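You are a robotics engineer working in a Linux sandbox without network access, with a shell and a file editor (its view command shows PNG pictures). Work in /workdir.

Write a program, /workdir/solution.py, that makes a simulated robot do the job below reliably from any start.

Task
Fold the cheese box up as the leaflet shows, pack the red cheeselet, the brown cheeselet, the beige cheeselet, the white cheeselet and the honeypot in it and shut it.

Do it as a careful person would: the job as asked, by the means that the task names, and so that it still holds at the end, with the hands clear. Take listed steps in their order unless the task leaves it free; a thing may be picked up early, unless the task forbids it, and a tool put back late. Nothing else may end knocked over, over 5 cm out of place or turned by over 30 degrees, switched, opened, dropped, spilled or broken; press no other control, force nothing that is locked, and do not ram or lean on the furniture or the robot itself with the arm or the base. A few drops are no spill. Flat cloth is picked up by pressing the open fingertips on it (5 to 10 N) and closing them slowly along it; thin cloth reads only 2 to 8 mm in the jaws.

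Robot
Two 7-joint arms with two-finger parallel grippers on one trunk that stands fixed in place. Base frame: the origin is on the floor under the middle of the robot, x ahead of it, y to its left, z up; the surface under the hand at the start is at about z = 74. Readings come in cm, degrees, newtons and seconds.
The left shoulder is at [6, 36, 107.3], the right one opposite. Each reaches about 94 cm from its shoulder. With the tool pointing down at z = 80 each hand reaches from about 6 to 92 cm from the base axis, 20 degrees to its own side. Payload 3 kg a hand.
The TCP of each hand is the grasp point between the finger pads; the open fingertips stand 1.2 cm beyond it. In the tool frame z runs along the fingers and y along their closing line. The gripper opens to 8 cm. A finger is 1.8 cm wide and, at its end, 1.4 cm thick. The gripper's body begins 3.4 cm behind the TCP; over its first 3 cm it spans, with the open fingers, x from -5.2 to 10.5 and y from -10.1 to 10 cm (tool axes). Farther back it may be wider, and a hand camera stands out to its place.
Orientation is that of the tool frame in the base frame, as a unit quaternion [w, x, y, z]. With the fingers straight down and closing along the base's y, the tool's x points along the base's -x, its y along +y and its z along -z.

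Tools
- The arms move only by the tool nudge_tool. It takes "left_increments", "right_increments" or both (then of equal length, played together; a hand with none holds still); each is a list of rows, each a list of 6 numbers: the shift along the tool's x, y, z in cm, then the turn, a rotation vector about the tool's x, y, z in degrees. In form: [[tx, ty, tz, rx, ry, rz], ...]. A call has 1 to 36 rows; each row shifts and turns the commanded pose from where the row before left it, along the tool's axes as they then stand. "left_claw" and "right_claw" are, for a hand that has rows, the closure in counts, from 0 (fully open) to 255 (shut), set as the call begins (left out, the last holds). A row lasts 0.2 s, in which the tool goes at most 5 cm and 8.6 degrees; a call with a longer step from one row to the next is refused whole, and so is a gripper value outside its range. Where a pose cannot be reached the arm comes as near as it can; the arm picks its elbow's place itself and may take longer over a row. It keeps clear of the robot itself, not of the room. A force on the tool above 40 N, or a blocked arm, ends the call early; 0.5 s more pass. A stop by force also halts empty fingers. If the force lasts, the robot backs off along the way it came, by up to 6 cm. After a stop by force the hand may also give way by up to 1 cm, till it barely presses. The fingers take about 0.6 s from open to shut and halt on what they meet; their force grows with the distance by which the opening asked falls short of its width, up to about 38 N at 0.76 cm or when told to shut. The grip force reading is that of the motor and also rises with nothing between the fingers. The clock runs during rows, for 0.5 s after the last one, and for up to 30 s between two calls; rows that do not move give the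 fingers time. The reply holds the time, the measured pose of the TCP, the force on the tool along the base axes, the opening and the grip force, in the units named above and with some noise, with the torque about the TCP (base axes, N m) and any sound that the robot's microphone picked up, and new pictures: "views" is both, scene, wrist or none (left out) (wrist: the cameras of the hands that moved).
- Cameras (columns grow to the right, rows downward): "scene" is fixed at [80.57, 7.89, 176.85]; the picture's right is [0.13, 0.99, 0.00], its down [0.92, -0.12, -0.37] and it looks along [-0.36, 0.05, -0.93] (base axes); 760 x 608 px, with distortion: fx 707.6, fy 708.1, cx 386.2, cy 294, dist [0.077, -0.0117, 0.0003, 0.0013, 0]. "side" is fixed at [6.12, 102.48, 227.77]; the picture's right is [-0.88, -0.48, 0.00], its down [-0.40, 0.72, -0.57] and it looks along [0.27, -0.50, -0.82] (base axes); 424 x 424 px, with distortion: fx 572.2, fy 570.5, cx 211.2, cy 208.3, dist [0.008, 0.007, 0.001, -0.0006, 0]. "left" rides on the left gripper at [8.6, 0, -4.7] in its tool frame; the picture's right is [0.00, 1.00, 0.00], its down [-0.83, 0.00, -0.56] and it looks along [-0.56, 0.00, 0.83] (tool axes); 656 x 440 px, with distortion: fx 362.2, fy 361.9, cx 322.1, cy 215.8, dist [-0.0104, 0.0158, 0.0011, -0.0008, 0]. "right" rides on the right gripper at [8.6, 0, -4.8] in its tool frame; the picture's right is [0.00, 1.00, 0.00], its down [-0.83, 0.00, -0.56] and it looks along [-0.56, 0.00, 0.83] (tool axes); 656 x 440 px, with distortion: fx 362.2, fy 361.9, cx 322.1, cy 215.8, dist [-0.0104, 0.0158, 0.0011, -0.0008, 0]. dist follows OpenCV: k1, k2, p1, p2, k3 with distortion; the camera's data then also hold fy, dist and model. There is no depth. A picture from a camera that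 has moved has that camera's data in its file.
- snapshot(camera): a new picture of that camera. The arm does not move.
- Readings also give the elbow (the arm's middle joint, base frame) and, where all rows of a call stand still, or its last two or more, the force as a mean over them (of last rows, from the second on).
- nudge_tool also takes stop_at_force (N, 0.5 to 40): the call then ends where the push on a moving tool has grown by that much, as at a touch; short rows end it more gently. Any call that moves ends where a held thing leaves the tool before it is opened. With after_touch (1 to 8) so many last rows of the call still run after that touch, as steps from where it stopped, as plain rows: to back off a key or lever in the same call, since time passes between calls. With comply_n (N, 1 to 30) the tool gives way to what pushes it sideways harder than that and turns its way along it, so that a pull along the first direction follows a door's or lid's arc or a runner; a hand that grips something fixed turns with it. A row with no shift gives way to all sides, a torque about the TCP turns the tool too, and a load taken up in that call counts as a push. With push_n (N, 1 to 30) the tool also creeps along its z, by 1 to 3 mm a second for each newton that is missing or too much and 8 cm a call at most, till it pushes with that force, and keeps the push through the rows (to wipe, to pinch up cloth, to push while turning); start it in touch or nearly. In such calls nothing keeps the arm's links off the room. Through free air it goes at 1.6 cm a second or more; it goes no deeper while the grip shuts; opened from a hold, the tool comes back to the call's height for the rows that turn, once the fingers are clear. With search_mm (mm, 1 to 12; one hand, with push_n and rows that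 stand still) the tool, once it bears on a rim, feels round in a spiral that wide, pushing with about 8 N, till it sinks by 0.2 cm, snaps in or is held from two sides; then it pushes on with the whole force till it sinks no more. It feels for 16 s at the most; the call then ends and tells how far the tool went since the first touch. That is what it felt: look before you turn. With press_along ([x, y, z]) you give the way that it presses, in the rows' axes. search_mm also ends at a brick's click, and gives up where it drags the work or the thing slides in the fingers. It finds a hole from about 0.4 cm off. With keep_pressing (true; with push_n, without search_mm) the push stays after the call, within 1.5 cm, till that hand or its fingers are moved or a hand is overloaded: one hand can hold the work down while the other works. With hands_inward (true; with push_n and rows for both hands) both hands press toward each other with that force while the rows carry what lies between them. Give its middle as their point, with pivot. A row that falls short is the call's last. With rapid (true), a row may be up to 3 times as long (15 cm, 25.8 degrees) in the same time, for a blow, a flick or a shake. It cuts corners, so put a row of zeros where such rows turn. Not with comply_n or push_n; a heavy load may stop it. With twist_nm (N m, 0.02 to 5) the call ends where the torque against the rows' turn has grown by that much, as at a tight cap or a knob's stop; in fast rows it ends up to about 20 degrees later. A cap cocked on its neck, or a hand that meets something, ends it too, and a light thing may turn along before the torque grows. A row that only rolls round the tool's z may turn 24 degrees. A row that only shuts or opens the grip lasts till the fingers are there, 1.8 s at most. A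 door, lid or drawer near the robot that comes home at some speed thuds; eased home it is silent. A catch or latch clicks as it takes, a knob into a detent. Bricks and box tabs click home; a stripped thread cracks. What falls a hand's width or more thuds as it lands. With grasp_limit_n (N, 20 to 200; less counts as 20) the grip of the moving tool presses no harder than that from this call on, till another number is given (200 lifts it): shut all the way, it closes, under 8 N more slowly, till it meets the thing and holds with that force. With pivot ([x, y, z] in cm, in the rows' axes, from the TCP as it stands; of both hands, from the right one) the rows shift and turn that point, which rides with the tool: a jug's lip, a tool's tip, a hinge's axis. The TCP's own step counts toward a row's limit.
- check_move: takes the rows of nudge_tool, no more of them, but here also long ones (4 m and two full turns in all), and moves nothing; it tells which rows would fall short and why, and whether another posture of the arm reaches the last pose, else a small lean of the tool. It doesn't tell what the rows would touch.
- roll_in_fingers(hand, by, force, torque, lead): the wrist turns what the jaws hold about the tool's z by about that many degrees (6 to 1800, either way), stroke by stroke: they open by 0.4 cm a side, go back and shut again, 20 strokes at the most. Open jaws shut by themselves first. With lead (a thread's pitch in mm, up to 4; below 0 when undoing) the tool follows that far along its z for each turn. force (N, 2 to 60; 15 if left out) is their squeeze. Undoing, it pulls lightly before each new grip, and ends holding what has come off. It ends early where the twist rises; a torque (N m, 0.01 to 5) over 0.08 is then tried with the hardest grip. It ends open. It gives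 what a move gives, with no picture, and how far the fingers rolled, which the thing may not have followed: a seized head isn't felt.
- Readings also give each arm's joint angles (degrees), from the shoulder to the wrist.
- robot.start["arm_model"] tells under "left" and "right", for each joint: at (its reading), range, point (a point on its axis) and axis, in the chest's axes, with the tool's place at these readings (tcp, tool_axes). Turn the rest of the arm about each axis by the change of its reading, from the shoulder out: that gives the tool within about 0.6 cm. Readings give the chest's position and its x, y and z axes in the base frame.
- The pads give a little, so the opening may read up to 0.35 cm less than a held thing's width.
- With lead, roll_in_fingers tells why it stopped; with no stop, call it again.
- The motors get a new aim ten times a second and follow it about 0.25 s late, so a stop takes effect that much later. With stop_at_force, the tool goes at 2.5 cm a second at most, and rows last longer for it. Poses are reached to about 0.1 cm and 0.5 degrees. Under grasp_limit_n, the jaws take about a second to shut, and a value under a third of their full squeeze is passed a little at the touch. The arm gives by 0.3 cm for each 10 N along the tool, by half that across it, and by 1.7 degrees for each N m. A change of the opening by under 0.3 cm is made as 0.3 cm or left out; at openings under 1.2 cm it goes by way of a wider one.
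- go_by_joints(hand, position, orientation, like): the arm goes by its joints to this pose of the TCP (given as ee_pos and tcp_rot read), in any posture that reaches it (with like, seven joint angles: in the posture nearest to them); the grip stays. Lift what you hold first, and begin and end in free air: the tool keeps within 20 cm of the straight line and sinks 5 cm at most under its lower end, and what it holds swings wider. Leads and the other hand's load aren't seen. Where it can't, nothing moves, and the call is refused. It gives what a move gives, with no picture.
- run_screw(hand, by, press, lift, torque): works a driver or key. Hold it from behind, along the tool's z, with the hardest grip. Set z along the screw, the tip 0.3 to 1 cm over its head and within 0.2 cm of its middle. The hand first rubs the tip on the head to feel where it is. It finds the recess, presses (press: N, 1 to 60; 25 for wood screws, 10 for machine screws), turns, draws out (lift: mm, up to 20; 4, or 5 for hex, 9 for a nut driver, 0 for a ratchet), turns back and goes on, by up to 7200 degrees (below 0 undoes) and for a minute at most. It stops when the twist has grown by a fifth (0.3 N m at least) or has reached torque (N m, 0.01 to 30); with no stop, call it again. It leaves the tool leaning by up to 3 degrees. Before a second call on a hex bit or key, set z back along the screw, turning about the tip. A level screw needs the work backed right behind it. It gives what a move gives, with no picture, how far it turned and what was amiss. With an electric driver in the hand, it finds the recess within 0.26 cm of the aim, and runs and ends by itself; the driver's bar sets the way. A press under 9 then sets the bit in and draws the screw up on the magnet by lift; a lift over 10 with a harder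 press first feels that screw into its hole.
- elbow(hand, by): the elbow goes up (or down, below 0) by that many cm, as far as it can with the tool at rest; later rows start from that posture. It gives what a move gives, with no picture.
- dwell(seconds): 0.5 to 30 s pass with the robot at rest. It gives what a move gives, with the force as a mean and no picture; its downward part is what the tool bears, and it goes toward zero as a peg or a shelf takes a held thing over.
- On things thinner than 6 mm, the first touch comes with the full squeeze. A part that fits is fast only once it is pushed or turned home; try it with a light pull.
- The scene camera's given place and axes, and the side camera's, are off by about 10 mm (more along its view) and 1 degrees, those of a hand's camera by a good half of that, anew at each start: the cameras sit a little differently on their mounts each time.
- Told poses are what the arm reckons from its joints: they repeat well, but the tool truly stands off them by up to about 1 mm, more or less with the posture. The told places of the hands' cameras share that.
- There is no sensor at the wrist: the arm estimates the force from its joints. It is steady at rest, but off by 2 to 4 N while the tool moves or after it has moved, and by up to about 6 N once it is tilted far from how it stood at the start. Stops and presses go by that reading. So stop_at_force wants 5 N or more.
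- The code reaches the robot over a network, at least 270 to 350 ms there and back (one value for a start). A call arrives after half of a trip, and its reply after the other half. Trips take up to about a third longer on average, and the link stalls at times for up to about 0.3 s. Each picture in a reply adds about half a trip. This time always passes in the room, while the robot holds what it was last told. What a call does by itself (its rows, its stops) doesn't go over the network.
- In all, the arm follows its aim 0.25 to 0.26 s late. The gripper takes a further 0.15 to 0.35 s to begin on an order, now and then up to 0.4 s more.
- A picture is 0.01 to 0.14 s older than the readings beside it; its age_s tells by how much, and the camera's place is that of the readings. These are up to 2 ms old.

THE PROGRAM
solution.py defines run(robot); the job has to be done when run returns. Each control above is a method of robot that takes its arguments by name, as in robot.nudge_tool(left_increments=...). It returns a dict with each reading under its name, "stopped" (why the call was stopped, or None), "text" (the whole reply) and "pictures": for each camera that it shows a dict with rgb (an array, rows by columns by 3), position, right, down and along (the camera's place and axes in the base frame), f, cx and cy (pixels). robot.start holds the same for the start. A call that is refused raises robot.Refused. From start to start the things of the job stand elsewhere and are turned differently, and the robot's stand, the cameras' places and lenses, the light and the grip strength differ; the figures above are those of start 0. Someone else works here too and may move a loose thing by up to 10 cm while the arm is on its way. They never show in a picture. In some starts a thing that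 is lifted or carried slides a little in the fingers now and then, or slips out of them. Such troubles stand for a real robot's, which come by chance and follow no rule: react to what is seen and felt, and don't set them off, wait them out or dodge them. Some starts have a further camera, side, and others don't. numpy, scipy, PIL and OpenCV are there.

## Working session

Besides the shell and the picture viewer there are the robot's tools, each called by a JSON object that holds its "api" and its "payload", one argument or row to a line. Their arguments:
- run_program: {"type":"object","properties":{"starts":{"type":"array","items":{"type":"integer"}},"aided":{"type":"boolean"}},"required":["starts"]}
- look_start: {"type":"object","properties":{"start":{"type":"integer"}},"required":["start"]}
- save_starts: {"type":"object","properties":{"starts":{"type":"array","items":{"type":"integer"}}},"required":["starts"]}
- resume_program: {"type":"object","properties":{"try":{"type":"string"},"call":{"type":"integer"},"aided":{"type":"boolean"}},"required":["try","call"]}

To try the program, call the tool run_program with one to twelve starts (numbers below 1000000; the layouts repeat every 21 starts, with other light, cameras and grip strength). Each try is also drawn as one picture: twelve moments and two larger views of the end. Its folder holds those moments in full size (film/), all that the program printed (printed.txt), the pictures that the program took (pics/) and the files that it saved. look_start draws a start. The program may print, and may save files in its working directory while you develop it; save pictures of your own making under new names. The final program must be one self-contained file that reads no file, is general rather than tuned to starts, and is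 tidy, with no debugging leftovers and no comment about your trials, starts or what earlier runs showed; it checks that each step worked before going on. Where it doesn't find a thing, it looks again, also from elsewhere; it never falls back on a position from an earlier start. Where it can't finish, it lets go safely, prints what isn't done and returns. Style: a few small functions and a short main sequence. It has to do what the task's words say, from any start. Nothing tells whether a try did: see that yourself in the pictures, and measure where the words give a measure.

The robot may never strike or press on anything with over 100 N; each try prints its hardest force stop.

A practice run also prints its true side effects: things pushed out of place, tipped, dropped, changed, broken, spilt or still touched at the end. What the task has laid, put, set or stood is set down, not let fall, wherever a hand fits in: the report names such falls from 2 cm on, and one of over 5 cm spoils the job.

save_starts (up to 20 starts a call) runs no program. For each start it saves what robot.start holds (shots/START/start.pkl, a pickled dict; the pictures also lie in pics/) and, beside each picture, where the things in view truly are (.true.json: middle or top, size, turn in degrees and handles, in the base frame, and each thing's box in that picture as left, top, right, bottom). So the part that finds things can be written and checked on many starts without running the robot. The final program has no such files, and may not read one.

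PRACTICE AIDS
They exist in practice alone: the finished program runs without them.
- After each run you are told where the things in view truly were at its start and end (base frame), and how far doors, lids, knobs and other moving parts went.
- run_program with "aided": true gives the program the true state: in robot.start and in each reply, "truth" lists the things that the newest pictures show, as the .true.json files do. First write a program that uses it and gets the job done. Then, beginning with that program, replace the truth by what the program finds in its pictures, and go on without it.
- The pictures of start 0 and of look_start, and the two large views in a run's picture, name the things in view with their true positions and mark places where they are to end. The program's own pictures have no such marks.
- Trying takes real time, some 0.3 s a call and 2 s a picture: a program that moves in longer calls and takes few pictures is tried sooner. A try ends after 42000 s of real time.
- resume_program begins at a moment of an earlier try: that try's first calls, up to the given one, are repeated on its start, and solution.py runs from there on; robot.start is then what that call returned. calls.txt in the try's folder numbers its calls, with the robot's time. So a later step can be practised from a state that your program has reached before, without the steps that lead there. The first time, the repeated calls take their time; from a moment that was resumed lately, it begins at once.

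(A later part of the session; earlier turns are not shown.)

```bash
cd /workdir && cat src/4_fold.py
```

```text
def ray(angle):
    """The direction that rises from V by this angle."""
    return cos(angle) * V + sin(angle) * UP


def swung(pose, pivot, out, angle):
    """The pose after a turn about a level axis through the pivot that raises the direction out by this angle."""
    spin = turn(np.cross(out, UP), angle)
    return pivot + spin @ (pose[0] - pivot), spin @ pose[1]


def bear_down(hand):
    """Presses the card below the open fingers on the table, and eases off any sideways force."""
    if not hand.feel(-2 * UP):
        raise Failed("there was no card to hold down")
    hand.press(14)
    for _ in range(2):
        hand.press(14, hand.force * [0.02, 0.02, 0])


def hold(hand, box, u, v, camera, gap=8, lean=0):
    hand.reach(box.tool([u, v, 1.5], camera, -sin(lean) * camera - cos(lean) * UP), gap=gap)
    bear_down(hand)


def lift_edge(hand, box, hinge, out, edge, camera, top, preload, gap=0, wait=0):
    """Raises a card's edge (its distance and height from the hinge) about the hinge, by the friction of a finger's back."""
    width, height = edge
    hand.reach(box.tool(hinge + (width + FINGER + gap / 2 + 0.7) * out + 0.6 * UP, camera), gap=gap)
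    out = box.axes @ out
    if not hand.touch_table():
        raise Failed("there is no table beside the card")
    hand.shift(0.1 * UP)
    if not hand.feel(-1.6 * out):
        raise Failed("the fingers did not meet the card's edge")
    touch, axes = hand.aim[0] - 0.1 * UP, hand.aim[1]

    def at(angle, depth):
        return swung((touch - depth * out, axes), touch - width * out - height * UP, out, angle)[0], axes

    hand.move(at(0, preload), step=0.2)
    hand.move(*[at(angle, preload) for angle in (*span(25 / width, 10, 25 / width), *span(12, top, 3))])
    hand.wait(wait)
    hand.move(*[at(angle, preload * (4 * angle / top - 3)) for angle in span(top, top / 2, 3)])
    hand.shift(1.2 * out + 0.6 * UP, step=0.5)


def fold_over(hand, box, hinge, out, width, start, goal, wait):
    """Pushes a slightly raised panel well past upright and keeps it there, so that it springs back to upright."""
    lap = min(width * sin(start) - 0.15, 1.6)

    def at(angle, lead=0.0):
        short = np.interp(angle, [60, 90, 160], [lap, 0.7, 1.1])
        radius, drop = (width - short, 0) if angle > 90 else (width, short)
        height = radius * sin(angle) + CARD / 2 * (1 - cos(angle)) - drop
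        return box.tool(hinge + (radius * cos(angle) + CARD / 2 * sin(angle) + FINGER - lead) * out + max(height, 0.15) * UP, V)

    hand.reach(at(start, -1.0), gap=0)
    hand.move(*[at(angle, np.interp(angle, [60, 130], [0.45, 0.1])) for angle in span(start, goal, 4.5)], step=0.45)
    hand.wait(wait)
    hand.move(*[at(angle) for angle in span(goal, 90, 8)], at(60))


def start_side(bench, side):
    """Starts a side wall's crease: one hand holds that wall down while the other lifts the rest of the blank."""
    box, raised = bench.box, bench.box.angle["side", -side]
    holder, lifter = (bench.rear, bench.front)[::side]
    edge = 17.3 + 4.85 * cos(raised), 4.85 * sin(raised)
    hold(holder, box, 11.9 * side, 3.2 * side, side * U)
    lift_edge(lifter, box, side * (8.65 * U - 7 * V), -side * U, edge, -side * V, 55, 0.3 + 0.2 * edge[1], wait=15)
    holder.ease(2.4 * UP, 0.2)


def raise_side(bench, side, goal, wait):
    box = bench.box
    hold(bench.front, box, 0, -18.3, -V)
    fold_over(bench.rear, box, 8.65 * side * U - 3 * V, side * U, 4.85, box.angle["side", side], goal, wait)


def pinch_ear(bench, side):
    """Turns a back ear in, lifting it so that it does not catch on the edge of the back wall."""
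    box, hand = bench.box, bench.front

    def at(angle, height):
        along = cos(angle) * V - side * sin(angle) * U
        return box.tool(8.75 * side * U + 8.8 * V + 3.6 * along + height * UP, -along)

    start = box.angle["ear", side, 1]
    hold(bench.rear, box, 0, 29.5, V)
    hand.reach(at(start, 2.2), gap=4)
    hand.grip(0)
    hand.move(at(start, 3.2), at(max(start, 15), 3.2), step=0.3)
    hand.move(*[at(angle, np.interp(angle, [20, 60], [3.2, 2.3])) for angle in (*span(max(start, 20), 100, 5), *span(100, 50, 8))])
    bench.rear.ease()
    hand.grip(3)


def turn_ear(bench, side, end):
    """Pushes an ear round, well past square; a front ear low down, since its side wall is not latched yet and gives."""
    box, hand = bench.box, bench.front
    start, (goal, low) = max(0, box.angle["ear", side, end] - 5), (165, 3.4) if end > 0 else (160, 1.7)

    def at(angle, away=0.0):
        hinge = np.array([8.75 * side, 8.8 * end, np.interp(angle, [0, 24, 60, 110], [1.8, 3.4, 3.4, low])])
        along, normal = np.array([[-side * sin(angle), end * cos(angle), 0], [side * cos(angle), end * sin(angle), 0]])
        finger = FINGER * abs(cos(angle)) + 0.9 * abs(sin(angle))
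        return box.tool(hinge + 4.2 * along + (finger + CARD / 2 + away) * normal, -V)

    hold(bench.rear, box, 0, 29 if end > 0 else 17, V)
    hand.reach(at(start, 2.5), gap=0)
    hand.move(*[at(angle) for angle in (*span(start, start + 24, 4), *span(start + 30, goal, 6))], step=0.6)
    hand.wait(5)
    hand.move(*[at(angle) for angle in span(goal, 60, 10)])


def start_front(bench):
    hold(bench.rear, bench.box, 0, 15.5, -U)
    lift_edge(bench.front, bench.box, -9.15 * V, -V, (10.3, 0), -U, 60, 0.4, gap=3.3)


def square_side(hand, box, side):
    """Pushes a side wall upright, so that its ear comes to lie below the top of the front wall."""
    out = side * box.axes @ U
    hand.reach(box.tool([12.5 * side, -6, 3.6], -V), 8, gap=0)
    hand.feel(-2.6 * out, force=8)
    hand.shift(1.5 * out, step=0.5)


def way_over(box):
    """The way (v, z) of a finger that raises the front wall and bends its inner part level, or raises it if it is bent."""
    start = min(box.angle["front"] - 6, 80)
    if box.angle["top"] + box.angle["inner"] > 60:
        return [(-9.15 + 3 * sin(angle) - 4.7 * cos(angle), 0.15 + 3 * cos(angle) + 4.7 * sin(angle)) for angle in span(start, 86, 3)]
    return ([(-9.15 - 10.2 * cos(angle), 10.2 * sin(angle) - np.interp(angle, [20, 70], [0.95, 2.2])) for angle in span(start, 96, 4)]
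            + [(-8.8 + 2.65 * sin(angle), 5.3 + 2.65 * cos(angle)) for angle in span(10, 90, 6)])


def roll_front(bench):
    """Rolls the front wall over the ears with the back of one finger, and slides both fingers down across it."""
    box, hand = bench.box, bench.front
    at = lambda v, z: box.tool([0, v - 3.3 / 2 - FINGER, z], -U)
    way = way_over(box)
    hold(bench.rear, box, 0, 15.5, -U)
    for side in (1, -1):
        square_side(hand, box, side)
    hand.reach(at(way[0][0] - 1.7, way[0][1]), 12, gap=3.3)
    hand.move(*[at(*point) for point in way], step=0.9)
    for point in ((-6.1, 4.5), (-5.1, 3.3), (-5, 1.6)):
        if not any(hand.attempt(at(*point), step=0.2, stop_at_force=22) for _ in range(3)):
            raise Failed("the fingers did not get down across the front wall")
    bench.rear.rise(13)
    latch_front(hand, box)


def latch_front(hand, box):
    """Squeezes and rocks the doubled wall, which lies between the fingers, and presses it down till its tabs click."""
    at = lambda v, lean=0: box.tool([0, v, 1.2], -U, sin(lean) * V - sin(4) * U - UP)
    hand.attempt(at(-8.4), gap=2.2, step=0.2)
    for force in (20, 26, 30):
        hand.attempt(at(-8.7), gap=0, step=0.2)
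        if hand.gap < 0.5:
            raise Failed("the front wall is not between the fingers")
        for lean in (8, -3, 8, -3):
            hand.attempt(*[at(-8.8, lean * part) for part in (1 / 3, 2 / 3, 1, 1)])
        hand.attempt(at(-8.8), gap=1.3)
        hand.feel(-0.8 * UP, force=10)
        hand.press(force)
        hand.grip(0)
        hand.grip(1.3)
        hand.ease()
        if hand.heard_click:
            break
    hand.grip(8)


def press_wall(bench):
    bench.front.reach(bench.box.tool([0, -8.8, 7], -U, -sin(4) * U - UP), gap=0)
    bench.front.feel(-2.5 * UP, force=15)
    bench.front.press(20)


def grip_wall(hand, pose):
    hand.reach((pose[0] + 3.5 * UP, pose[1]), 9, gap=3)
    hand.move(pose, step=1, stop_at_force=12)
    hand.grip(0)
    if not 0.5 < hand.gap < 1.5:
        raise Failed("the fingers missed the front wall")


def slide_tray(bench, place):
    at = lambda frame, height: frame.tool([0, -8.8, height], -U)
    grip_wall(bench.front, at(bench.box, 3))
    bench.front.move(at(bench.box, 3.1), at(place, 3.1), step=0.5, stop_at_force=12)
    bench.front.grip(3)


def tip_tray(hand, at, top, step, wait):
    """Tips the gripped tray through these poses and back down; the other hand lets go on the way."""
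    tipped = hand.attempt(*[at(angle) for angle in span(0, top, step)])
    hand.wait(wait * tipped)
    if hand.gap < 0.5:
        raise Failed("the tray slipped out")
    reached = np.degrees(Rotation.from_matrix(at(0)[1].T @ hand.aim[1]).magnitude())
    hand.move(*[at(angle) for angle in span(reached, min(reached, 24), 3)])
    hand.other.rise(7)
    hand.move(*[at(angle) for angle in span(min(reached, 24), 0, 3)])
    hand.grip(3)


def start_wing(bench, side):
    """Starts a wing's crease: one hand holds the wing down while the other tips the box about that hinge."""
    box, hand = bench.box, bench.front
    pose = box.tool([-4.5 * side, -8.8, 3], -U, side * sin(15) * U - cos(15) * UP)
    pivot, out = box.point([8.2 * side, 0, CARD / 2]), -side * box.axes @ U
    grip_wall(hand, pose)
    hold(bench.rear, box, 10.9 * side, 23.8, side * U, gap=7, lean=8)
    tip_tray(hand, lambda angle: swung((pose[0] + 0.6 * sin(angle) / cos(angle) * UP, pose[1]), pivot, out, angle), 56, 1.7, 15)


def raise_back(bench):
    """Creases the back wall: the tray is tipped up about that hinge while the table bears the lid."""
    box, hand = bench.box, bench.rear
    pose = box.tool([0, -8.8, 3], -U, -sin(16) * U - cos(16) * UP)

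    def at(angle):
        position, axes = swung(pose, box.point([0, 9.15, CARD / 2]), -box.axes @ V, angle)
        return position + 0.2 * min(1, angle / 10) * UP, axes

    grip_wall(hand, pose)
    tip_tray(hand, at, 90, 3, 20)


def raise_wing(bench, side, goal, wait):
    """One hand rocks the box over till the lid lies on the table, and eases it back when the other has folded the wing."""
    box, holder = bench.box, bench.front
    arc = [box.tool(4.1 * V + CARD * UP + 10.1 * ray(angle), -U, -sin(3) * U - UP) for angle in span(box.angle["back"] + 8, 7, 4)]
    holder.reach(arc[0], 14, gap=7.4)
    holder.move(*arc, step=0.6)
    bear_down(holder)
    fold_over(bench.rear, box, 8.2 * side * U + 28.5 * V, side * U, 3.85, box.angle["wing", side], goal, wait)
    bench.rear.go_home()
    holder.ease(step=0.3)
    holder.move(*arc[::-1], step=0.6)


def lid_end(wall, slope):
    """Where the flap's hinge is with the back wall and the lid at these slopes."""
    return 9.15 * V + CARD / 2 * UP + 4.91 * ray(wall) + 17.31 * ray(slope)


def bend_flap(bench):
    """Pinches the flap and turns it in. It is left short of square, so that it will press on the front wall."""
    box, hand = bench.box, bench.rear
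    wall, slope, start = box.angle["back"], box.slope(), box.angle["flap"]
    end = lid_end(wall, slope)
    at = lambda angle, away=1.1: box.tool(end + away * ray(slope + angle), -U, -ray(slope + angle))
    hand.reach(at(start, 6), end[2] + 8, gap=5)
    hand.move(at(start), step=1, stop_at_force=10)
    hand.grip(0)
    hand.move(*[at(angle) for angle in (*span(start, 98, 4), *span(98, 54, 4))])
    hand.grip(4)
    hand.move(at(54, 6))


def edge_pose(box, point, shaft):
    """Puts the edge of the fingertips that faces the tray on this point, with the hand rising by this angle."""
    return box.tool(point + 0.9 * ray(shaft - 90), ray(shaft - 90), -ray(shaft))


def lower_lid(bench):
    """Pushes the lid over from behind till it is nearly shut. The other hand squares the tray and keeps it from sliding."""
    box = bench.box = bench.box.changed([*(0.4 * bench.box.axes @ V)[:2], 0])
    front, rear = bench.front, bench.rear
    wall, start = box.angle["back"], box.slope()
    stop = lambda away: box.tool(-(9.3 + away) * V + 4 * UP - 0.9 * ray(25), -V, ray(-65))

    def at(slope):
        end = lid_end(min(90, wall + 0.86 * (slope - start)), slope)
        return edge_pose(box, end - 2.5 * ray(slope) + CARD / 2 * ray(slope - 90), np.clip(slope - 4, 25, 50))

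    position, axes = at(start - 8)
    rear.reach((position - 6 * axes[:, 2], axes), 24, gap=5)
    rear.move((position, axes), step=1.5)
    front.reach(stop(2.5), 9, gap=8)
    front.move(stop(0), step=0.3)
    rear.move(*[at(slope) for slope in span(start - 8, 132, 3)])
    front.move(stop(10))
    rear.move(edge_pose(box, V + 8 * UP, 50), step=0.6)


def tuck_flap(bench):
    """One finger keeps the lid down and the other guides the flap in, while the other hand backs the back wall."""
    box, front, rear = bench.box, bench.front, bench.rear
    pads = lambda point: box.tool(point + 2.5 * ray(20), -U, -ray(110))

    def on_flap(slope, flap):
        return lid_end(86, slope) + 2.5 * ray(slope + flap) + CARD / 2 * ray(slope + flap - 90)

    start = on_flap(163, 47) - 0.2 * V
    front.move(pads(start - 11 * V + 4 * UP), gap=5)
    front.move(pads(start + 2.5 * UP), pads(start), step=0.5)
    rear.shift(box.axes @ (4 * V + 1.5 * UP), step=1)
    rear.move(edge_pose(box, 12 * V + 10 * UP, 80), edge_pose(box, 11.5 * V + 3.5 * UP, 90))
    rear.move(edge_pose(box, 9.6 * V + 3.5 * UP, 90), step=0.4)
    front.move(*[pads(on_flap(*angles)) for angles in ((163, 70), (162, 90), (162, 106), (167, 106), (170, 106))], step=0.18)
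    front.shift(box.axes @ (-1.5 * V), step=0.3)
    front.move(box.tool([0, -7.8, 5.9], -U), step=0.2)
    front.feel(-1.6 * UP, force=10)
    front.shift(1.5 * UP, step=0.3)
    rear.shift(box.axes @ (3 * V))


def shut_lid(bench):
    lower_lid(bench)
    tuck_flap(bench)


def press_lid(bench):
    bench.front.reach(bench.box.tool([0, -5, 8], -V), 10, gap=0)
    bench.front.feel(-3.4 * UP, force=8)
```

```bash
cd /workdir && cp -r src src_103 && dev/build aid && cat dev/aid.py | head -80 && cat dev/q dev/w
```

```text
# ---- development wrapper (not part of the final program) ----
import pickle, re, time as _time
np.set_printoptions(precision=2, suppress=True, linewidth=200)
LOG = open('log.txt', 'w', buffering=1)
def log(*a): LOG.write(' '.join(map(str, a)) + '\n')
FR = [ROOM]
LAST = [None]
SHOTS = []
def odd(r): return [l for l in r['text'].split('\n') if not l.startswith(('time','left_','right_','chest','stops so far','left joints','right joints','stopped','STOP','taken','truth','picture')) and l.strip() and 'pics/' not in l and not (r['stopped'] and r['stopped'][:30] in l)] or ''
_play = Hand.play
def play(self, rows, gap=None, **o):
    aim = self.aim
    ok = _play(self, rows, gap, **o)
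    fr = FR[0]; ax = fr.axes
    log('#%d t%.0f' % (self.robot.n, self.reply['time']), self.name[0].upper(), len(rows), 'tip', fr.local(self.tip()), 'err', (self.pose[0]-aim[0])@ax, 'r%.1f' % np.degrees(Rotation.from_matrix(self.pose[1].T@aim[1]).magnitude()), 'F', (self.force@ax).round(1), 'g%.2f/%.0f' % (self.gap, self.reply[self.name+'_grasp_force']), 'q', np.array(self.reply[self.name+'_joint angles']).round().astype(int), 'oF', (np.array(self.reply[self.other.name+'_ft_force'])@ax).round(1), ('STOP '+self.reply['stopped'][:110] if self.reply['stopped'] else ''), odd(self.reply))
    return ok
Hand.play = play
_BOXES = [(-3,3,-10.1,10.1,-10.5,-3.4),(-5.2,10.5,-2.6,2.6,-9,-3.4),(-5.5,5.5,-5.5,5.5,-25,-10.5)]
_P = np.array([[x,y,z] for c in _BOXES for x in np.linspace(c[0],c[1],5) for y in np.linspace(c[2],c[3],7) for z in np.linspace(c[4],c[5],4)])
def _clearance(a, b):
    best = 99
    for (p1,r1),(p2,r2) in ((a,b),(b,a)):
        Q = (_P@r1.T+p1-p2)@r2
        for c in _BOXES:
            lo, hi = np.array(c[0::2]), np.array(c[1::2])
            best = min(best, np.linalg.norm(np.maximum(0, np.maximum(lo-Q, Q-hi)), axis=1).min())
    return best
_rows = Hand.rows
def rows(self, poses, step):
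    other = self.other.pose; prev = self.aim; m = 99
    for q in poses:
        if min(np.linalg.norm(q[0]-other[0]), np.linalg.norm(prev[0]-other[0])) < 35:
            n = int(np.linalg.norm(q[0]-prev[0])/2.5)+1
            m = min([m]+[_clearance((prev[0]+(q[0]-prev[0])*(i+1)/n, q[1]), other) for i in range(n)])
        prev = q
    if m < 1.5: log('RES CLEARANCE %.1f' % m, self.name, FR[0].local(poses[-1][0]))
    return _rows(self, poses, step)
Hand.rows = rows
TRUTH = {}
class Counted:
    def __init__(self, r, n=0): self.r, self.n, self.start, self.Refused, self.tag = r, n, r.start, r.Refused, ''
    def __getattr__(self, k):
        f = getattr(self.r, k)
        def g(*a, **o):
            self.n += 1
            r = f(*a, **o)
            if k == 'snapshot':
                for t in r.get('truth', []): TRUTH[t['name']] = t
                SHOTS.append(dict(n=self.n, tag=self.tag, camera=o['camera'], truth=r.get('truth'), reply={k: v for k, v in r.items() if k not in ('pictures', 'truth')}))
                pickle.dump(SHOTS, open('shots.pkl', 'wb'))
            if k != 'nudge_tool' and k != 'check_move' and (odd(r) or r['stopped']): log('#%d' % self.n, k, r['stopped'], str(odd(r))[:200])
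            return r
        return g
_view = Bench.view
def view(self, hand):
    v = _view(self, hand); SHOTS[-1].update(tool=hand.pose, gap=hand.gap, mount=hand.mount.copy()); pickle.dump(SHOTS, open('shots.pkl', 'wb')); return v
Bench.view = view
def errors(bench):
    b, t = bench.box, TRUTH.get('cheese box')
    if t: log('RES box', np.array([b.x, b.y, b.yaw]), 'err', np.array([b.x-t['centre'][0], b.y-t['centre'][1], (b.yaw-t['yaw']+180) % 360-180]), ' '.join('%s%s' % (n[:3], (p-TRUTH[n]['centre'][:2]).round(1)) for n, p in bench.items.items() if n in TRUTH))
def tname(key, hand):
    if isinstance(key, str): return 'cheese box ' + dict(front='front wall', top='wall top', inner='inner wall', back='back wall', lid='lid', flap='lid flap')[key]
    lr = 'right' if key[1] * hand > 0 else 'left'
    return 'cheese box %s %s' % (lr, dict(side='side', wing='lid wing', ear=('back' if key[-1] > 0 else 'front') + ' ear')[key[0]])
def short(k): return k[:2].upper() if isinstance(k, str) else k[0][0] + ''.join('+' if x > 0 else '-' for x in k[1:])
def true_box(hand, old):
    t = TRUTH['cheese box']
    return Box(*t['centre'][:2], t['yaw'], hand, {k: TRUTH[tname(k, hand)]['now'] if k != 'base' and tname(k, hand) in TRUTH else old.angle[k] for k in PANELS})
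STATES = {}
USE_TRUTH = [True]
_look = Bench.look
_follow = follow
def follow(*a):
    r = _follow(*a)
    if r[1] < 0.8: log('RES quality %.2f' % r[1])
    return r
def look(self, hinges=()):
    self.robot.tag = (self.robot.n, dict(hinges))
#!/bin/bash
# dev/q run [width]: compact result: only troubles and hinge results
for d in /workdir/runs/$1*; do echo "== $(basename $d)"; grep -E "^RES|limit|out of reach" $d/log.txt | grep -v CLEARANCE | sed -E 's/^RES //; s/  +/ /g; s/\[ /[/g; s/ q \[[^]]*\]//; s/ err \[[^]]*\]//; s/ t[0-9]+ / /; s/ cheeselet//g; s/STOP stopped in row ([0-9]+) \((.)[^:]*: the force on the tool pas.*/LIMIT \2/; s/ oF \[[^]]*\]//; s/ r[0-9.]+ F/ F/' | tr '\n' '@' | sed -E 's/@look//g; s/@> /; /g' | tr '@' '\n' | cut -c1-${2:-3000}; done
#!/bin/bash
# compact results of the lid steps
for r in runs/$1_start*; do echo -n "== ${r#*start}: "; awk '/RES > (slide_tray|start_wing)/{p=1} /RES > pack/{p=0} p && /RES (look|>|PRINT|CLEAR|qual)/' $r/log.txt | sed -E 's/RES look #([0-9]+) t[0-9]+ \[ *([^ ]*) +([^ ]*) +([^ ]*) *\] err \[[^]]*\]/#\1@\2,\4/; s/RES (> )?//; s/(slide|start|raise|bend)_//; s/(TO|IN)[=~][0-9]+(\([^)]*\))?//g; s/ (left|right) \[[^]]*\]//' | tr -s ' ' | tr '\n' ' ' | tr -s ' ' | cut -c1-${2:-900}; echo; done
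```

{"api": "run_program", "payload": {
  "starts": [106,107,108,109,110,111,112,113,114,115,116,122],
  "aided": true
}}

```text
start 106: the program ran to its end; ended at 2145 s after 817 calls; force stops 0; side effects: none; picture: runs/104_start106/film.png
truly, at the start (base frame, cm): cheese box middle [73.4, 0.7, 74.1], turned 169.0 degrees; red cheeselet middle [57.3, 19.3, 75.2], turned -98.0 degrees; cheese box inside top [73.4, 0.5, 74.3], turned 169.0 degrees; brown cheeselet middle [94.0, 27.3, 75.2], turned 25.0 degrees; beige cheeselet middle [68.1, 36.6, 75.2], turned -119.0 degrees; white cheeselet middle [47.9, -11.2, 75.2], turned -56.0 degrees; honeypot middle [49.9, -37.5, 75.5], turned 26.0 degrees; cheese box right lid wing middle [59.0, -20.0, 74.1], turned to 0.0 degrees (shut 90.0, open 0.0); cheese box lid middle [69.0, -21.6, 74.1], turned to 0.0 degrees (shut 90.0, open 0.0); cheese box lid flap middle [67.0, -32.1, 74.1], turned to 0.0 degrees (shut 90.0, open 0.0); cheese box left lid wing middle [78.9, -23.9, 74.1], turned to 0.0 degrees (shut 90.0, open 0.0); cheese box back wall middle [71.2, -10.7, 74.1], turned to -0.0 degrees (shut 90.0, open 0.0); cheese box right back ear middle [60.3, -8.5, 74.1], turned to 0.0 degrees (shut 90.0, open 0.0); cheese box right front ear middle [64.8, 14.4, 74.1], turned to -0.0 degrees (shut 90.0, open 0.0); cheese box left back ear middle [82.1, -12.8, 74.1], turned to 0.0 degrees (shut 90.0, open 0.0); cheese box right side middle [62.5, 2.8, 74.1], turned to 0.0 degrees (shut 90.0, open 0.0)
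truly, at the end (base frame, cm): cheese box middle [53.7, 3.2, 74.1], turned -180.0 degrees; red cheeselet middle [57.7, 7.0, 75.5], turned -143.0 degrees; cheese box inside top [53.7, 3.0, 74.3], turned -180.0 degrees; beige cheeselet middle [57.6, -0.8, 75.5], turned -73.0 degrees; white cheeselet middle [50.2, -0.9, 75.5], turned -100.0 degrees; honeypot middle [53.8, 3.0, 75.8], turned 25.0 degrees; cheese box wall top middle [53.7, 12.0, 79.1], turned to 89.9 degrees (shut 90.0, open 0.0); cheese box front wall middle [53.7, 12.4, 76.6], turned to 89.4 degrees (shut 90.0, open 0.0); cheese box inner wall middle [53.7, 11.6, 76.6], turned to 89.3 degrees (shut 90.0, open 0.0); cheese box right front ear middle [47.9, 12.0, 76.6], turned to 89.6 degrees (shut 90.0, open 0.0); cheese box left front ear middle [59.4, 12.0, 76.6], turned to 89.6 degrees (shut 90.0, open 0.0); cheese box lid flap middle [53.7, 11.2, 76.4], turned to 85.1 degrees (shut 90.0, open 0.0); cheese box back wall middle [53.8, -6.1, 76.6], turned to 87.6 degrees (shut 90.0, open 0.0); cheese box right back ear middle [47.9, -5.7, 76.6], turned to 89.5 degrees (shut 90.0, open 0.0); cheese box left back ear middle [59.7, -5.6, 76.6], turned to 89.5 degrees (shut 90.0, open 0.0); cheese box lid middle [53.7, 2.5, 78.7], turned to 94.6 degrees (shut 90.0, open 0.0)
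truly, parts that move: cheese box right lid wing turns from 90 (shut) to 0 (open) degrees: 0 at the start, -0.1 to 157.9 on the way, 92.5 at the end; cheese box lid turns from 90 (shut) to 0 (open) degrees: 0 at the start, -2.7 to 94.6 on the way, 94.6 at the end; cheese box lid flap turns from 90 (shut) to 0 (open) degrees: 0 at the start, 0 to 102.2 on the way, 85.1 at the end; cheese box left lid wing turns from 90 (shut) to 0 (open) degrees: 0 at the start, -0.1 to 156.8 on the way, 91.7 at the end; cheese box back wall turns from 90 (shut) to 0 (open) degrees: -0 at the start, -4.2 to 90.6 on the way, 87.6 at the end; cheese box right back ear turns from 90 (shut) to 0 (open) degrees: 0 at the start, -32 to 163.7 on the way, 89.5 at the end; cheese box right front ear turns from 90 (shut) to 0 (open) degrees: -0 at the start, -31.4 to 161.7 on the way, 89.6 at the end; cheese box left back ear turns from 90 (shut) to 0 (open) degrees: 0 at the start, -27.6 to 163.2 on the way, 89.5 at the end
To push the blank to its place: the fingers missed the honeypot.
The box is folded, packed and shut.

start 107: the program ran to its end; ended at 1685 s after 632 calls; force stops 1, the hardest at 40 N; side effects: none; picture: runs/104_start107/film.png
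truly, at the start (base frame, cm): cheese box middle [61.7, -8.0, 74.1], turned 98.0 degrees; red cheeselet middle [62.2, 25.7, 75.2], turned 13.0 degrees; cheese box inside top [61.5, -8.0, 74.3], turned 98.0 degrees; brown cheeselet middle [73.4, 35.9, 75.2], turned 173.0 degrees; beige cheeselet middle [63.9, 42.9, 75.2], turned 20.0 degrees; white cheeselet middle [62.5, -36.9, 75.2], turned 119.0 degrees; honeypot middle [80.8, -35.3, 75.5], turned 146.0 degrees; cheese box left side middle [63.1, -19.0, 74.1], turned to 0.0 degrees (shut 90.0, open 0.0); cheese box left back ear middle [51.6, -20.5, 74.1], turned to 0.0 degrees (shut 90.0, open 0.0); cheese box left front ear middle [74.8, -17.4, 74.1], turned to -0.0 degrees (shut 90.0, open 0.0); cheese box right side middle [60.2, 3.1, 74.1], turned to 0.0 degrees (shut 90.0, open 0.0); cheese box right back ear middle [48.7, 1.5, 74.1], turned to 0.0 degrees (shut 90.0, open 0.0); cheese box back wall middle [50.1, -9.5, 74.1], turned to -0.0 degrees (shut 90.0, open 0.0); cheese box left lid wing middle [40.1, -21.0, 74.1], turned to 0.0 degrees (shut 90.0, open 0.0); cheese box right front ear middle [71.8, 4.6, 74.1], turned to -0.0 degrees (shut 90.0, open 0.0); cheese box front wall middle [73.2, -6.4, 74.1], turned to -0.0 degrees (shut 90.0, open 0.0)
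truly, at the end (base frame, cm): cheese box middle [54.0, 4.3, 74.1], turned 179.0 degrees; red cheeselet middle [56.1, 37.0, 75.2], turned 12.0 degrees; cheese box inside top [54.0, 4.2, 74.3], turned 179.0 degrees; brown cheeselet middle [73.4, 35.9, 75.2], turned 173.0 degrees; beige cheeselet middle [63.9, 42.9, 75.2], turned 20.0 degrees; white cheeselet middle [63.0, -40.8, 75.2], turned 117.0 degrees; honeypot middle [80.8, -35.3, 75.5], turned 146.0 degrees; cheese box lid flap middle [53.7, -27.8, 81.8], turned to 1.1 degrees (shut 90.0, open 0.0); cheese box left lid wing middle [61.8, -17.5, 80.4], turned to 93.5 degrees (shut 90.0, open 0.0); cheese box right lid wing middle [45.7, -17.3, 80.4], turned to 93.7 degrees (shut 90.0, open 0.0); cheese box lid middle [53.8, -17.7, 78.5], turned to -1.3 degrees (shut 90.0, open 0.0); cheese box wall top middle [54.1, 13.2, 79.1], turned to 86.7 degrees (shut 90.0, open 0.0); cheese box front wall middle [54.1, 13.5, 76.6], turned to 89.4 degrees (shut 90.0, open 0.0); cheese box inner wall middle [54.1, 12.8, 76.7], turned to 92.5 degrees (shut 90.0, open 0.0); cheese box right front ear middle [48.4, 13.2, 76.6], turned to 89.6 degrees (shut 90.0, open 0.0); cheese box left front ear middle [59.8, 13.1, 76.6], turned to 89.6 degrees (shut 90.0, open 0.0)
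truly, parts that move: cheese box left side turns from 90 (shut) to 0 (open) degrees: 0 at the start, 0 to 146.7 on the way, 89.3 at the end; cheese box left back ear turns from 90 (shut) to 0 (open) degrees: 0 at the start, -25.4 to 166 on the way, 96.1 at the end; cheese box left front ear turns from 90 (shut) to 0 (open) degrees: -0 at the start, -24.9 to 159.7 on the way, 89.6 at the end; cheese box right side turns from 90 (shut) to 0 (open) degrees: 0 at the start, 0 to 150 on the way, 89.7 at the end; cheese box right back ear turns from 90 (shut) to 0 (open) degrees: 0 at the start, -36.1 to 163.3 on the way, 94.8 at the end; cheese box back wall turns from 90 (shut) to 0 (open) degrees: -0 at the start, -3.9 to 87.1 on the way, 19.5 at the end; cheese box left lid wing turns from 90 (shut) to 0 (open) degrees: 0 at the start, -0.2 to 159.2 on the way, 93.5 at the end; cheese box right front ear turns from 90 (shut) to 0 (open) degrees: -0 at the start, -35.5 to 164.5 on the way, 89.6 at the end
To push the blank to its place: the right hand fell short (stopped in row 3 (right hand): the held thing left the tool; the commanded pose is now the measured one).
To push the blank to its place: the right hand fell short (stopped in row 14 (right hand): the force on the tool changed by as much as was asked; the commanded pose now lies on the row's line, as far along as the tool got).
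To fold the panel flap: the right hand fell short (stopped in row 5 (right hand): the force on the tool changed by as much as was asked; the commanded pose now lies on the row's line, as far along as the tool got).
To fold the panel flap: the right hand fell short (stopped in row 5 (right hand): the force on the tool passed its limit at 40 N (the readings are from after the stop); the commanded pose is now the measured one).
To fold the panel flap: the right hand fell short (stopped in row 5 (right hand): the force on the tool changed by as much as was asked; the commanded pose now lies on the row's line, as far along as the tool got).
Stopped: could not fold the panel flap. Not done: fold the lid, pack the box, shut the box.

start 108: the program ran to its end; ended at 1927 s after 746 calls; force stops 3, the hardest at 40 N; side effects: none; picture: runs/104_start108/film.png
truly, at the start (base frame, cm): cheese box middle [58.7, 12.5, 74.1], turned 175.0 degrees; red cheeselet middle [39.2, 18.2, 75.2], turned -5.0 degrees; cheese box inside top [58.7, 12.3, 74.3], turned 175.0 degrees; brown cheeselet middle [65.8, 58.7, 75.2], turned 49.0 degrees; beige cheeselet middle [58.4, 37.9, 75.2], turned 162.0 degrees; white cheeselet middle [39.2, -28.0, 75.2], turned 84.0 degrees; honeypot middle [41.9, 2.6, 75.5], turned -119.0 degrees; cheese box lid middle [56.7, -10.2, 74.1], turned to 0.0 degrees (shut 90.0, open 0.0); cheese box lid flap middle [55.7, -20.8, 74.1], turned to 0.0 degrees (shut 90.0, open 0.0); cheese box right lid wing middle [46.6, -9.6, 74.1], turned to 0.0 degrees (shut 90.0, open 0.0); cheese box left lid wing middle [66.7, -11.4, 74.1], turned to 0.0 degrees (shut 90.0, open 0.0); cheese box back wall middle [57.7, 0.9, 74.1],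 turned to -0.0 degrees (shut 90.0, open 0.0); cheese box right front ear middle [48.7, 25.2, 74.1], turned to -0.0 degrees (shut 90.0, open 0.0); cheese box right back ear middle [46.6, 2.0, 74.1], turned to 0.0 degrees (shut 90.0, open 0.0); cheese box left back ear middle [68.7, -0.1, 74.1], turned to 0.0 degrees (shut 90.0, open 0.0); cheese box inner wall middle [60.3, 29.6, 74.1], turned to 0.0 degrees (shut 90.0, open 0.0)
truly, at the end (base frame, cm): cheese box middle [53.0, 4.4, 74.1], turned 176.0 degrees; red cheeselet middle [57.2, 8.0, 75.5], turned -55.0 degrees; cheese box inside top [53.0, 4.2, 74.3], turned 176.0 degrees; brown cheeselet middle [49.4, 8.6, 75.5], turned 89.0 degrees; beige cheeselet middle [56.9, 0.2, 75.5], turned -158.0 degrees; white cheeselet middle [48.8, 0.7, 75.5], turned 14.0 degrees; honeypot middle [52.9, 4.6, 75.8], turned -122.0 degrees; cheese box lid flap middle [50.5, -28.0, 80.6], turned to 1.1 degrees (shut 90.0, open 0.0); cheese box left lid wing middle [59.5, -18.2, 79.7], turned to 90.9 degrees (shut 90.0, open 0.0); cheese box right lid wing middle [43.2, -17.0, 79.7], turned to 92.0 degrees (shut 90.0, open 0.0); cheese box lid middle [51.3, -17.8, 77.8], turned to -1.5 degrees (shut 90.0, open 0.0); cheese box wall top middle [53.7, 13.2, 79.1], turned to 86.9 degrees (shut 90.0, open 0.0); cheese box front wall middle [53.7, 13.6, 76.6], turned to 89.4 degrees (shut 90.0, open 0.0); cheese box right front ear middle [47.9, 13.7, 76.6], turned to 89.6 degrees (shut 90.0, open 0.0); cheese box inner wall middle [53.6, 12.9, 76.7], turned to 92.3 degrees (shut 90.0, open 0.0); cheese box left front ear middle [59.4, 12.8, 76.7], turned to 89.6 degrees (shut 90.0, open 0.0)
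truly, parts that move: cheese box lid turns from 90 (shut) to 0 (open) degrees: 0 at the start, -2.7 to 2.6 on the way, -1.5 at the end; cheese box lid flap turns from 90 (shut) to 0 (open) degrees: 0 at the start, 0 to 2.1 on the way, 1.1 at the end; cheese box right lid wing turns from 90 (shut) to 0 (open) degrees: 0 at the start, -0.2 to 156.6 on the way, 92 at the end; cheese box left lid wing turns from 90 (shut) to 0 (open) degrees: 0 at the start, 0 to 154.7 on the way, 90.9 at the end; cheese box back wall turns from 90 (shut) to 0 (open) degrees: -0 at the start, -3.8 to 88.1 on the way, 16.6 at the end; cheese box right front ear turns from 90 (shut) to 0 (open) degrees: -0 at the start, -34.6 to 162.1 on the way, 89.6 at the end; cheese box right back ear turns from 90 (shut) to 0 (open) degrees: 0 at the start, -35.2 to 163.7 on the way, 95 at the end; cheese box left back ear turns from 90 (shut) to 0 (open) degrees: 0 at the start, -24 to 163.6 on the way, 94.9 at the end
To tuck the flap in: the right hand fell short (stopped in row 5 (right hand): the force on the tool passed its limit at 40 N (the readings are from after the stop); the commanded pose is now the measured one).
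To tuck the flap in: the right hand fell short (stopped in row 5 (right hand): the force on the tool passed its limit at 40 N (the readings are from after the stop); the commanded pose is now the measured one).
To tuck the flap in: the right hand fell short (stopped in row 5 (right hand): the force on the tool passed its limit at 40 N (the readings are from after the stop); the commanded pose is now the measured one).
Stopped: could not tuck the flap in. Not done: shut the box.

start 109: the program ran to its end; ended at 1800 s after 697 calls; force stops 3, the hardest at 49 N; side effects: none; picture: runs/104_start109/film.png
truly, at the start (base frame, cm): cheese box middle [63.4, 10.8, 74.1], turned 178.0 degrees; red cheeselet middle [76.7, 33.4, 75.2], turned -162.0 degrees; cheese box inside top [63.4, 10.7, 74.3], turned 178.0 degrees; brown cheeselet middle [72.7, 46.8, 75.2], turned -75.0 degrees; beige cheeselet middle [50.8, 33.3, 75.2], turned 78.0 degrees; white cheeselet middle [77.0, -29.4, 75.2], turned -63.0 degrees; honeypot middle [55.3, -26.4, 75.5], turned -21.0 degrees; cheese box right lid wing middle [52.3, -11.8, 74.1], turned to 0.0 degrees (shut 90.0, open 0.0); cheese box right back ear middle [51.8, -0.2, 74.1], turned to 0.0 degrees (shut 90.0, open 0.0); cheese box right front ear middle [52.8, 23.0, 74.1], turned to -0.0 degrees (shut 90.0, open 0.0); cheese box lid middle [62.4, -11.9, 74.1], turned to 0.0 degrees (shut 90.0, open 0.0); cheese box inner wall middle [64.1, 28.0, 74.1], turned to 0.0 degrees (shut 90.0, open 0.0); cheese box wall top middle [64.0, 25.2, 74.1], turned to -0.0 degrees (shut 90.0, open 0.0); cheese box front wall middle [63.9, 22.5, 74.1], turned to -0.0 degrees (shut 90.0, open 0.0); cheese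 box back wall middle [62.9, -0.8, 74.1], turned to -0.0 degrees (shut 90.0, open 0.0); cheese box right side middle [52.3, 11.3, 74.1], turned to 0.0 degrees (shut 90.0, open 0.0)
truly, at the end (base frame, cm): cheese box middle [51.9, 4.2, 74.1], turned 179.0 degrees; red cheeselet middle [79.0, 36.9, 75.2], turned 168.0 degrees; cheese box inside top [51.9, 4.0, 74.3], turned 179.0 degrees; brown cheeselet middle [72.7, 46.8, 75.2], turned -75.0 degrees; beige cheeselet middle [48.0, 37.9, 75.2], turned 78.0 degrees; white cheeselet middle [71.9, -40.9, 75.2], turned -64.0 degrees; honeypot middle [55.5, -41.3, 75.5], turned -21.0 degrees; cheese box lid flap middle [51.4, -28.6, 79.3], turned to 1.2 degrees (shut 90.0, open 0.0); cheese box left lid wing middle [59.6, -18.3, 79.0], turned to 92.8 degrees (shut 90.0, open 0.0); cheese box right lid wing middle [43.4, -18.0, 79.0], turned to 91.8 degrees (shut 90.0, open 0.0); cheese box lid middle [51.5, -18.2, 77.0], turned to -1.4 degrees (shut 90.0, open 0.0); cheese box wall top middle [52.0, 13.1, 79.1], turned to 84.1 degrees (shut 90.0, open 0.0); cheese box front wall middle [52.0, 13.4, 76.6], turned to 89.4 degrees (shut 90.0, open 0.0); cheese box inner wall middle [52.0, 12.7, 76.7], turned to 95.0 degrees (shut 90.0, open 0.0); cheese box right front ear middle [46.3, 13.1, 76.6], turned to 89.6 degrees (shut 90.0, open 0.0); cheese box left front ear middle [57.8, 13.0, 76.6], turned to 89.6 degrees (shut 90.0, open 0.0)
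truly, parts that move: cheese box right lid wing turns from 90 (shut) to 0 (open) degrees: 0 at the start, -0.3 to 156.2 on the way, 91.8 at the end; cheese box right back ear turns from 90 (shut) to 0 (open) degrees: 0 at the start, -32.2 to 165 on the way, 95.7 at the end; cheese box right front ear turns from 90 (shut) to 0 (open) degrees: -0 at the start, -31.6 to 162.1 on the way, 89.6 at the end; cheese box lid turns from 90 (shut) to 0 (open) degrees: 0 at the start, -2.6 to 2.8 on the way, -1.4 at the end; cheese box inner wall turns from 90 (shut) to 0 (open) degrees: 0 at the start, 0 to 109.9 on the way, 95 at the end; cheese box wall top turns from 90 (shut) to 0 (open) degrees: -0 at the start, -0.1 to 98.9 on the way, 84.1 at the end; cheese box front wall turns from 90 (shut) to 0 (open) degrees: -0 at the start, -1.8 to 90.9 on the way, 89.4 at the end; cheese box back wall turns from 90 (shut) to 0 (open) degrees: -0 at the start, -4.4 to 85.9 on the way, 13.2 at the end
To push the blank to its place: the fingers missed the white cheeselet.
To fold the panel flap: the right hand fell short (stopped in row 2 (right hand): the force on the tool passed its limit at 45 N (the readings are from after the stop); the commanded pose is now the measured one).
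To fold the panel flap: the right hand fell short (stopped in row 2 (right hand): the force on the tool passed its limit at 40 N (the readings are from after the stop); the commanded pose is now the measured one).
To fold the panel flap: the right hand fell short (stopped in row 2 (right hand): the force on the tool passed its limit at 49 N (the readings are from after the stop); the commanded pose is now the measured one).
Stopped: could not fold the panel flap. Not done: fold the lid, pack the box, shut the box.

start 110: the program ran to its end; ended at 1978 s after 776 calls; force stops 0; side effects: none; picture: runs/104_start110/film.png
truly, at the start (base frame, cm): cheese box middle [63.0, -3.7, 74.1], turned -179.0 degrees; red cheeselet middle [56.8, 29.2, 75.2], turned -138.0 degrees; cheese box inside top [63.0, -3.8, 74.3], turned -179.0 degrees; brown cheeselet middle [33.9, 11.8, 75.2], turned 2.0 degrees; beige cheeselet middle [65.9, 27.2, 75.2], turned -57.0 degrees; white cheeselet middle [49.4, -39.4, 75.2], turned -7.0 degrees; honeypot middle [36.3, -44.1, 75.5], turned 122.0 degrees; cheese box lid middle [63.5, -26.4, 74.1], turned to 0.0 degrees (shut 90.0, open 0.0); cheese box back wall middle [63.3, -15.3, 74.1], turned to -0.0 degrees (shut 90.0, open 0.0); cheese box right lid wing middle [53.4, -26.9, 74.1], turned to 0.0 degrees (shut 90.0, open 0.0); cheese box left lid wing middle [73.6, -26.5, 74.1], turned to 0.0 degrees (shut 90.0, open 0.0); cheese box right front ear middle [51.7, 7.9, 74.1], turned to -0.0 degrees (shut 90.0, open 0.0); cheese box lid flap middle [63.7, -37.0, 74.1], turned to 0.0 degrees (shut 90.0, open 0.0); cheese box inner wall middle [62.7, 13.5, 74.1], turned to 0.0 degrees (shut 90.0, open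 0.0); cheese box right back ear middle [52.2, -15.5, 74.1], turned to 0.0 degrees (shut 90.0, open 0.0); cheese box wall top middle [62.7, 10.8, 74.1], turned to -0.0 degrees (shut 90.0, open 0.0)
truly, at the end (base frame, cm): cheese box middle [52.3, 3.4, 74.1], turned 177.0 degrees; red cheeselet middle [56.5, 7.2, 75.5], turned 175.0 degrees; cheese box inside top [52.3, 3.2, 74.3], turned 177.0 degrees; brown cheeselet middle [48.4, 7.5, 75.5], turned 44.0 degrees; beige cheeselet middle [56.2, -0.7, 75.5], turned -15.0 degrees; white cheeselet middle [48.4, -0.5, 75.5], turned -56.0 degrees; honeypot middle [52.3, 3.4, 75.8], turned 120.0 degrees; cheese box wall top middle [52.8, 12.2, 79.1], turned to 88.8 degrees (shut 90.0, open 0.0); cheese box front wall middle [52.8, 12.6, 76.6], turned to 89.4 degrees (shut 90.0, open 0.0); cheese box right front ear middle [47.0, 12.5, 76.6], turned to 89.6 degrees (shut 90.0, open 0.0); cheese box inner wall middle [52.7, 11.8, 76.7], turned to 90.4 degrees (shut 90.0, open 0.0); cheese box lid flap middle [52.7, 11.4, 76.4], turned to 85.1 degrees (shut 90.0, open 0.0); cheese box left front ear middle [58.5, 11.9, 76.6], turned to 89.6 degrees (shut 90.0, open 0.0); cheese box back wall middle [51.8, -5.9, 76.6], turned to 87.6 degrees (shut 90.0, open 0.0); cheese box left back ear middle [57.8, -5.7, 76.6], turned to 89.6 degrees (shut 90.0, open 0.0); cheese box lid middle [52.3, 2.7, 78.7], turned to 94.6 degrees (shut 90.0, open 0.0)
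truly, parts that move: cheese box lid turns from 90 (shut) to 0 (open) degrees: 0 at the start, -2.6 to 94.6 on the way, 94.6 at the end; cheese box back wall turns from 90 (shut) to 0 (open) degrees: -0 at the start, -4.2 to 90.7 on the way, 87.6 at the end; cheese box right lid wing turns from 90 (shut) to 0 (open) degrees: 0 at the start, -0.1 to 157 on the way, 91.7 at the end; cheese box left lid wing turns from 90 (shut) to 0 (open) degrees: 0 at the start, -0.1 to 156.1 on the way, 90.9 at the end; cheese box right front ear turns from 90 (shut) to 0 (open) degrees: -0 at the start, -27.8 to 161.7 on the way, 89.6 at the end; cheese box lid flap turns from 90 (shut) to 0 (open) degrees: 0 at the start, 0 to 98.9 on the way, 85.1 at the end; cheese box inner wall turns from 90 (shut) to 0 (open) degrees: 0 at the start, 0 to 103.8 on the way, 90.4 at the end; cheese box right back ear turns from 90 (shut) to 0 (open) degrees: 0 at the start, -27.8 to 163.9 on the way, 89.5 at the end
The box is folded, packed and shut.

start 111: the program ran to its end; ended at 1990 s after 787 calls; force stops 3, the hardest at 40 N; side effects: none; picture: runs/104_start111/film.png
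truly, at the start (base frame, cm): cheese box middle [56.6, 7.7, 74.1], turned 117.0 degrees; red cheeselet middle [56.6, 54.3, 75.2], turned 50.0 degrees; cheese box inside top [56.4, 7.6, 74.3], turned 117.0 degrees; brown cheeselet middle [40.6, 32.1, 75.2], turned 7.0 degrees; beige cheeselet middle [69.7, 47.7, 75.2], turned 87.0 degrees; white cheeselet middle [47.8, -32.2, 75.2], turned -98.0 degrees; honeypot middle [60.6, -25.5, 75.5], turned -79.0 degrees; cheese box left back ear middle [51.4, -7.5, 74.1], turned to 0.0 degrees (shut 90.0, open 0.0); cheese box right front ear middle [61.9, 23.0, 74.1], turned to -0.0 degrees (shut 90.0, open 0.0); cheese box left side middle [61.7, -2.2, 74.1], turned to 0.0 degrees (shut 90.0, open 0.0); cheese box left lid wing middle [40.7, -11.8, 74.1], turned to 0.0 degrees (shut 90.0, open 0.0); cheese box right side middle [51.5, 17.6, 74.1], turned to 0.0 degrees (shut 90.0, open 0.0); cheese box back wall middle [46.2, 2.4, 74.1], turned to -0.0 degrees (shut 90.0, open 0.0); cheese box lid middle [36.4, -2.7, 74.1], turned to 0.0 degrees (shut 90.0, open 0.0); cheese box left front ear middle [72.1, 3.2, 74.1], turned to -0.0 degrees (shut 90.0, open 0.0); cheese box wall top middle [69.4, 14.3, 74.1], turned to -0.0 degrees (shut 90.0, open 0.0)
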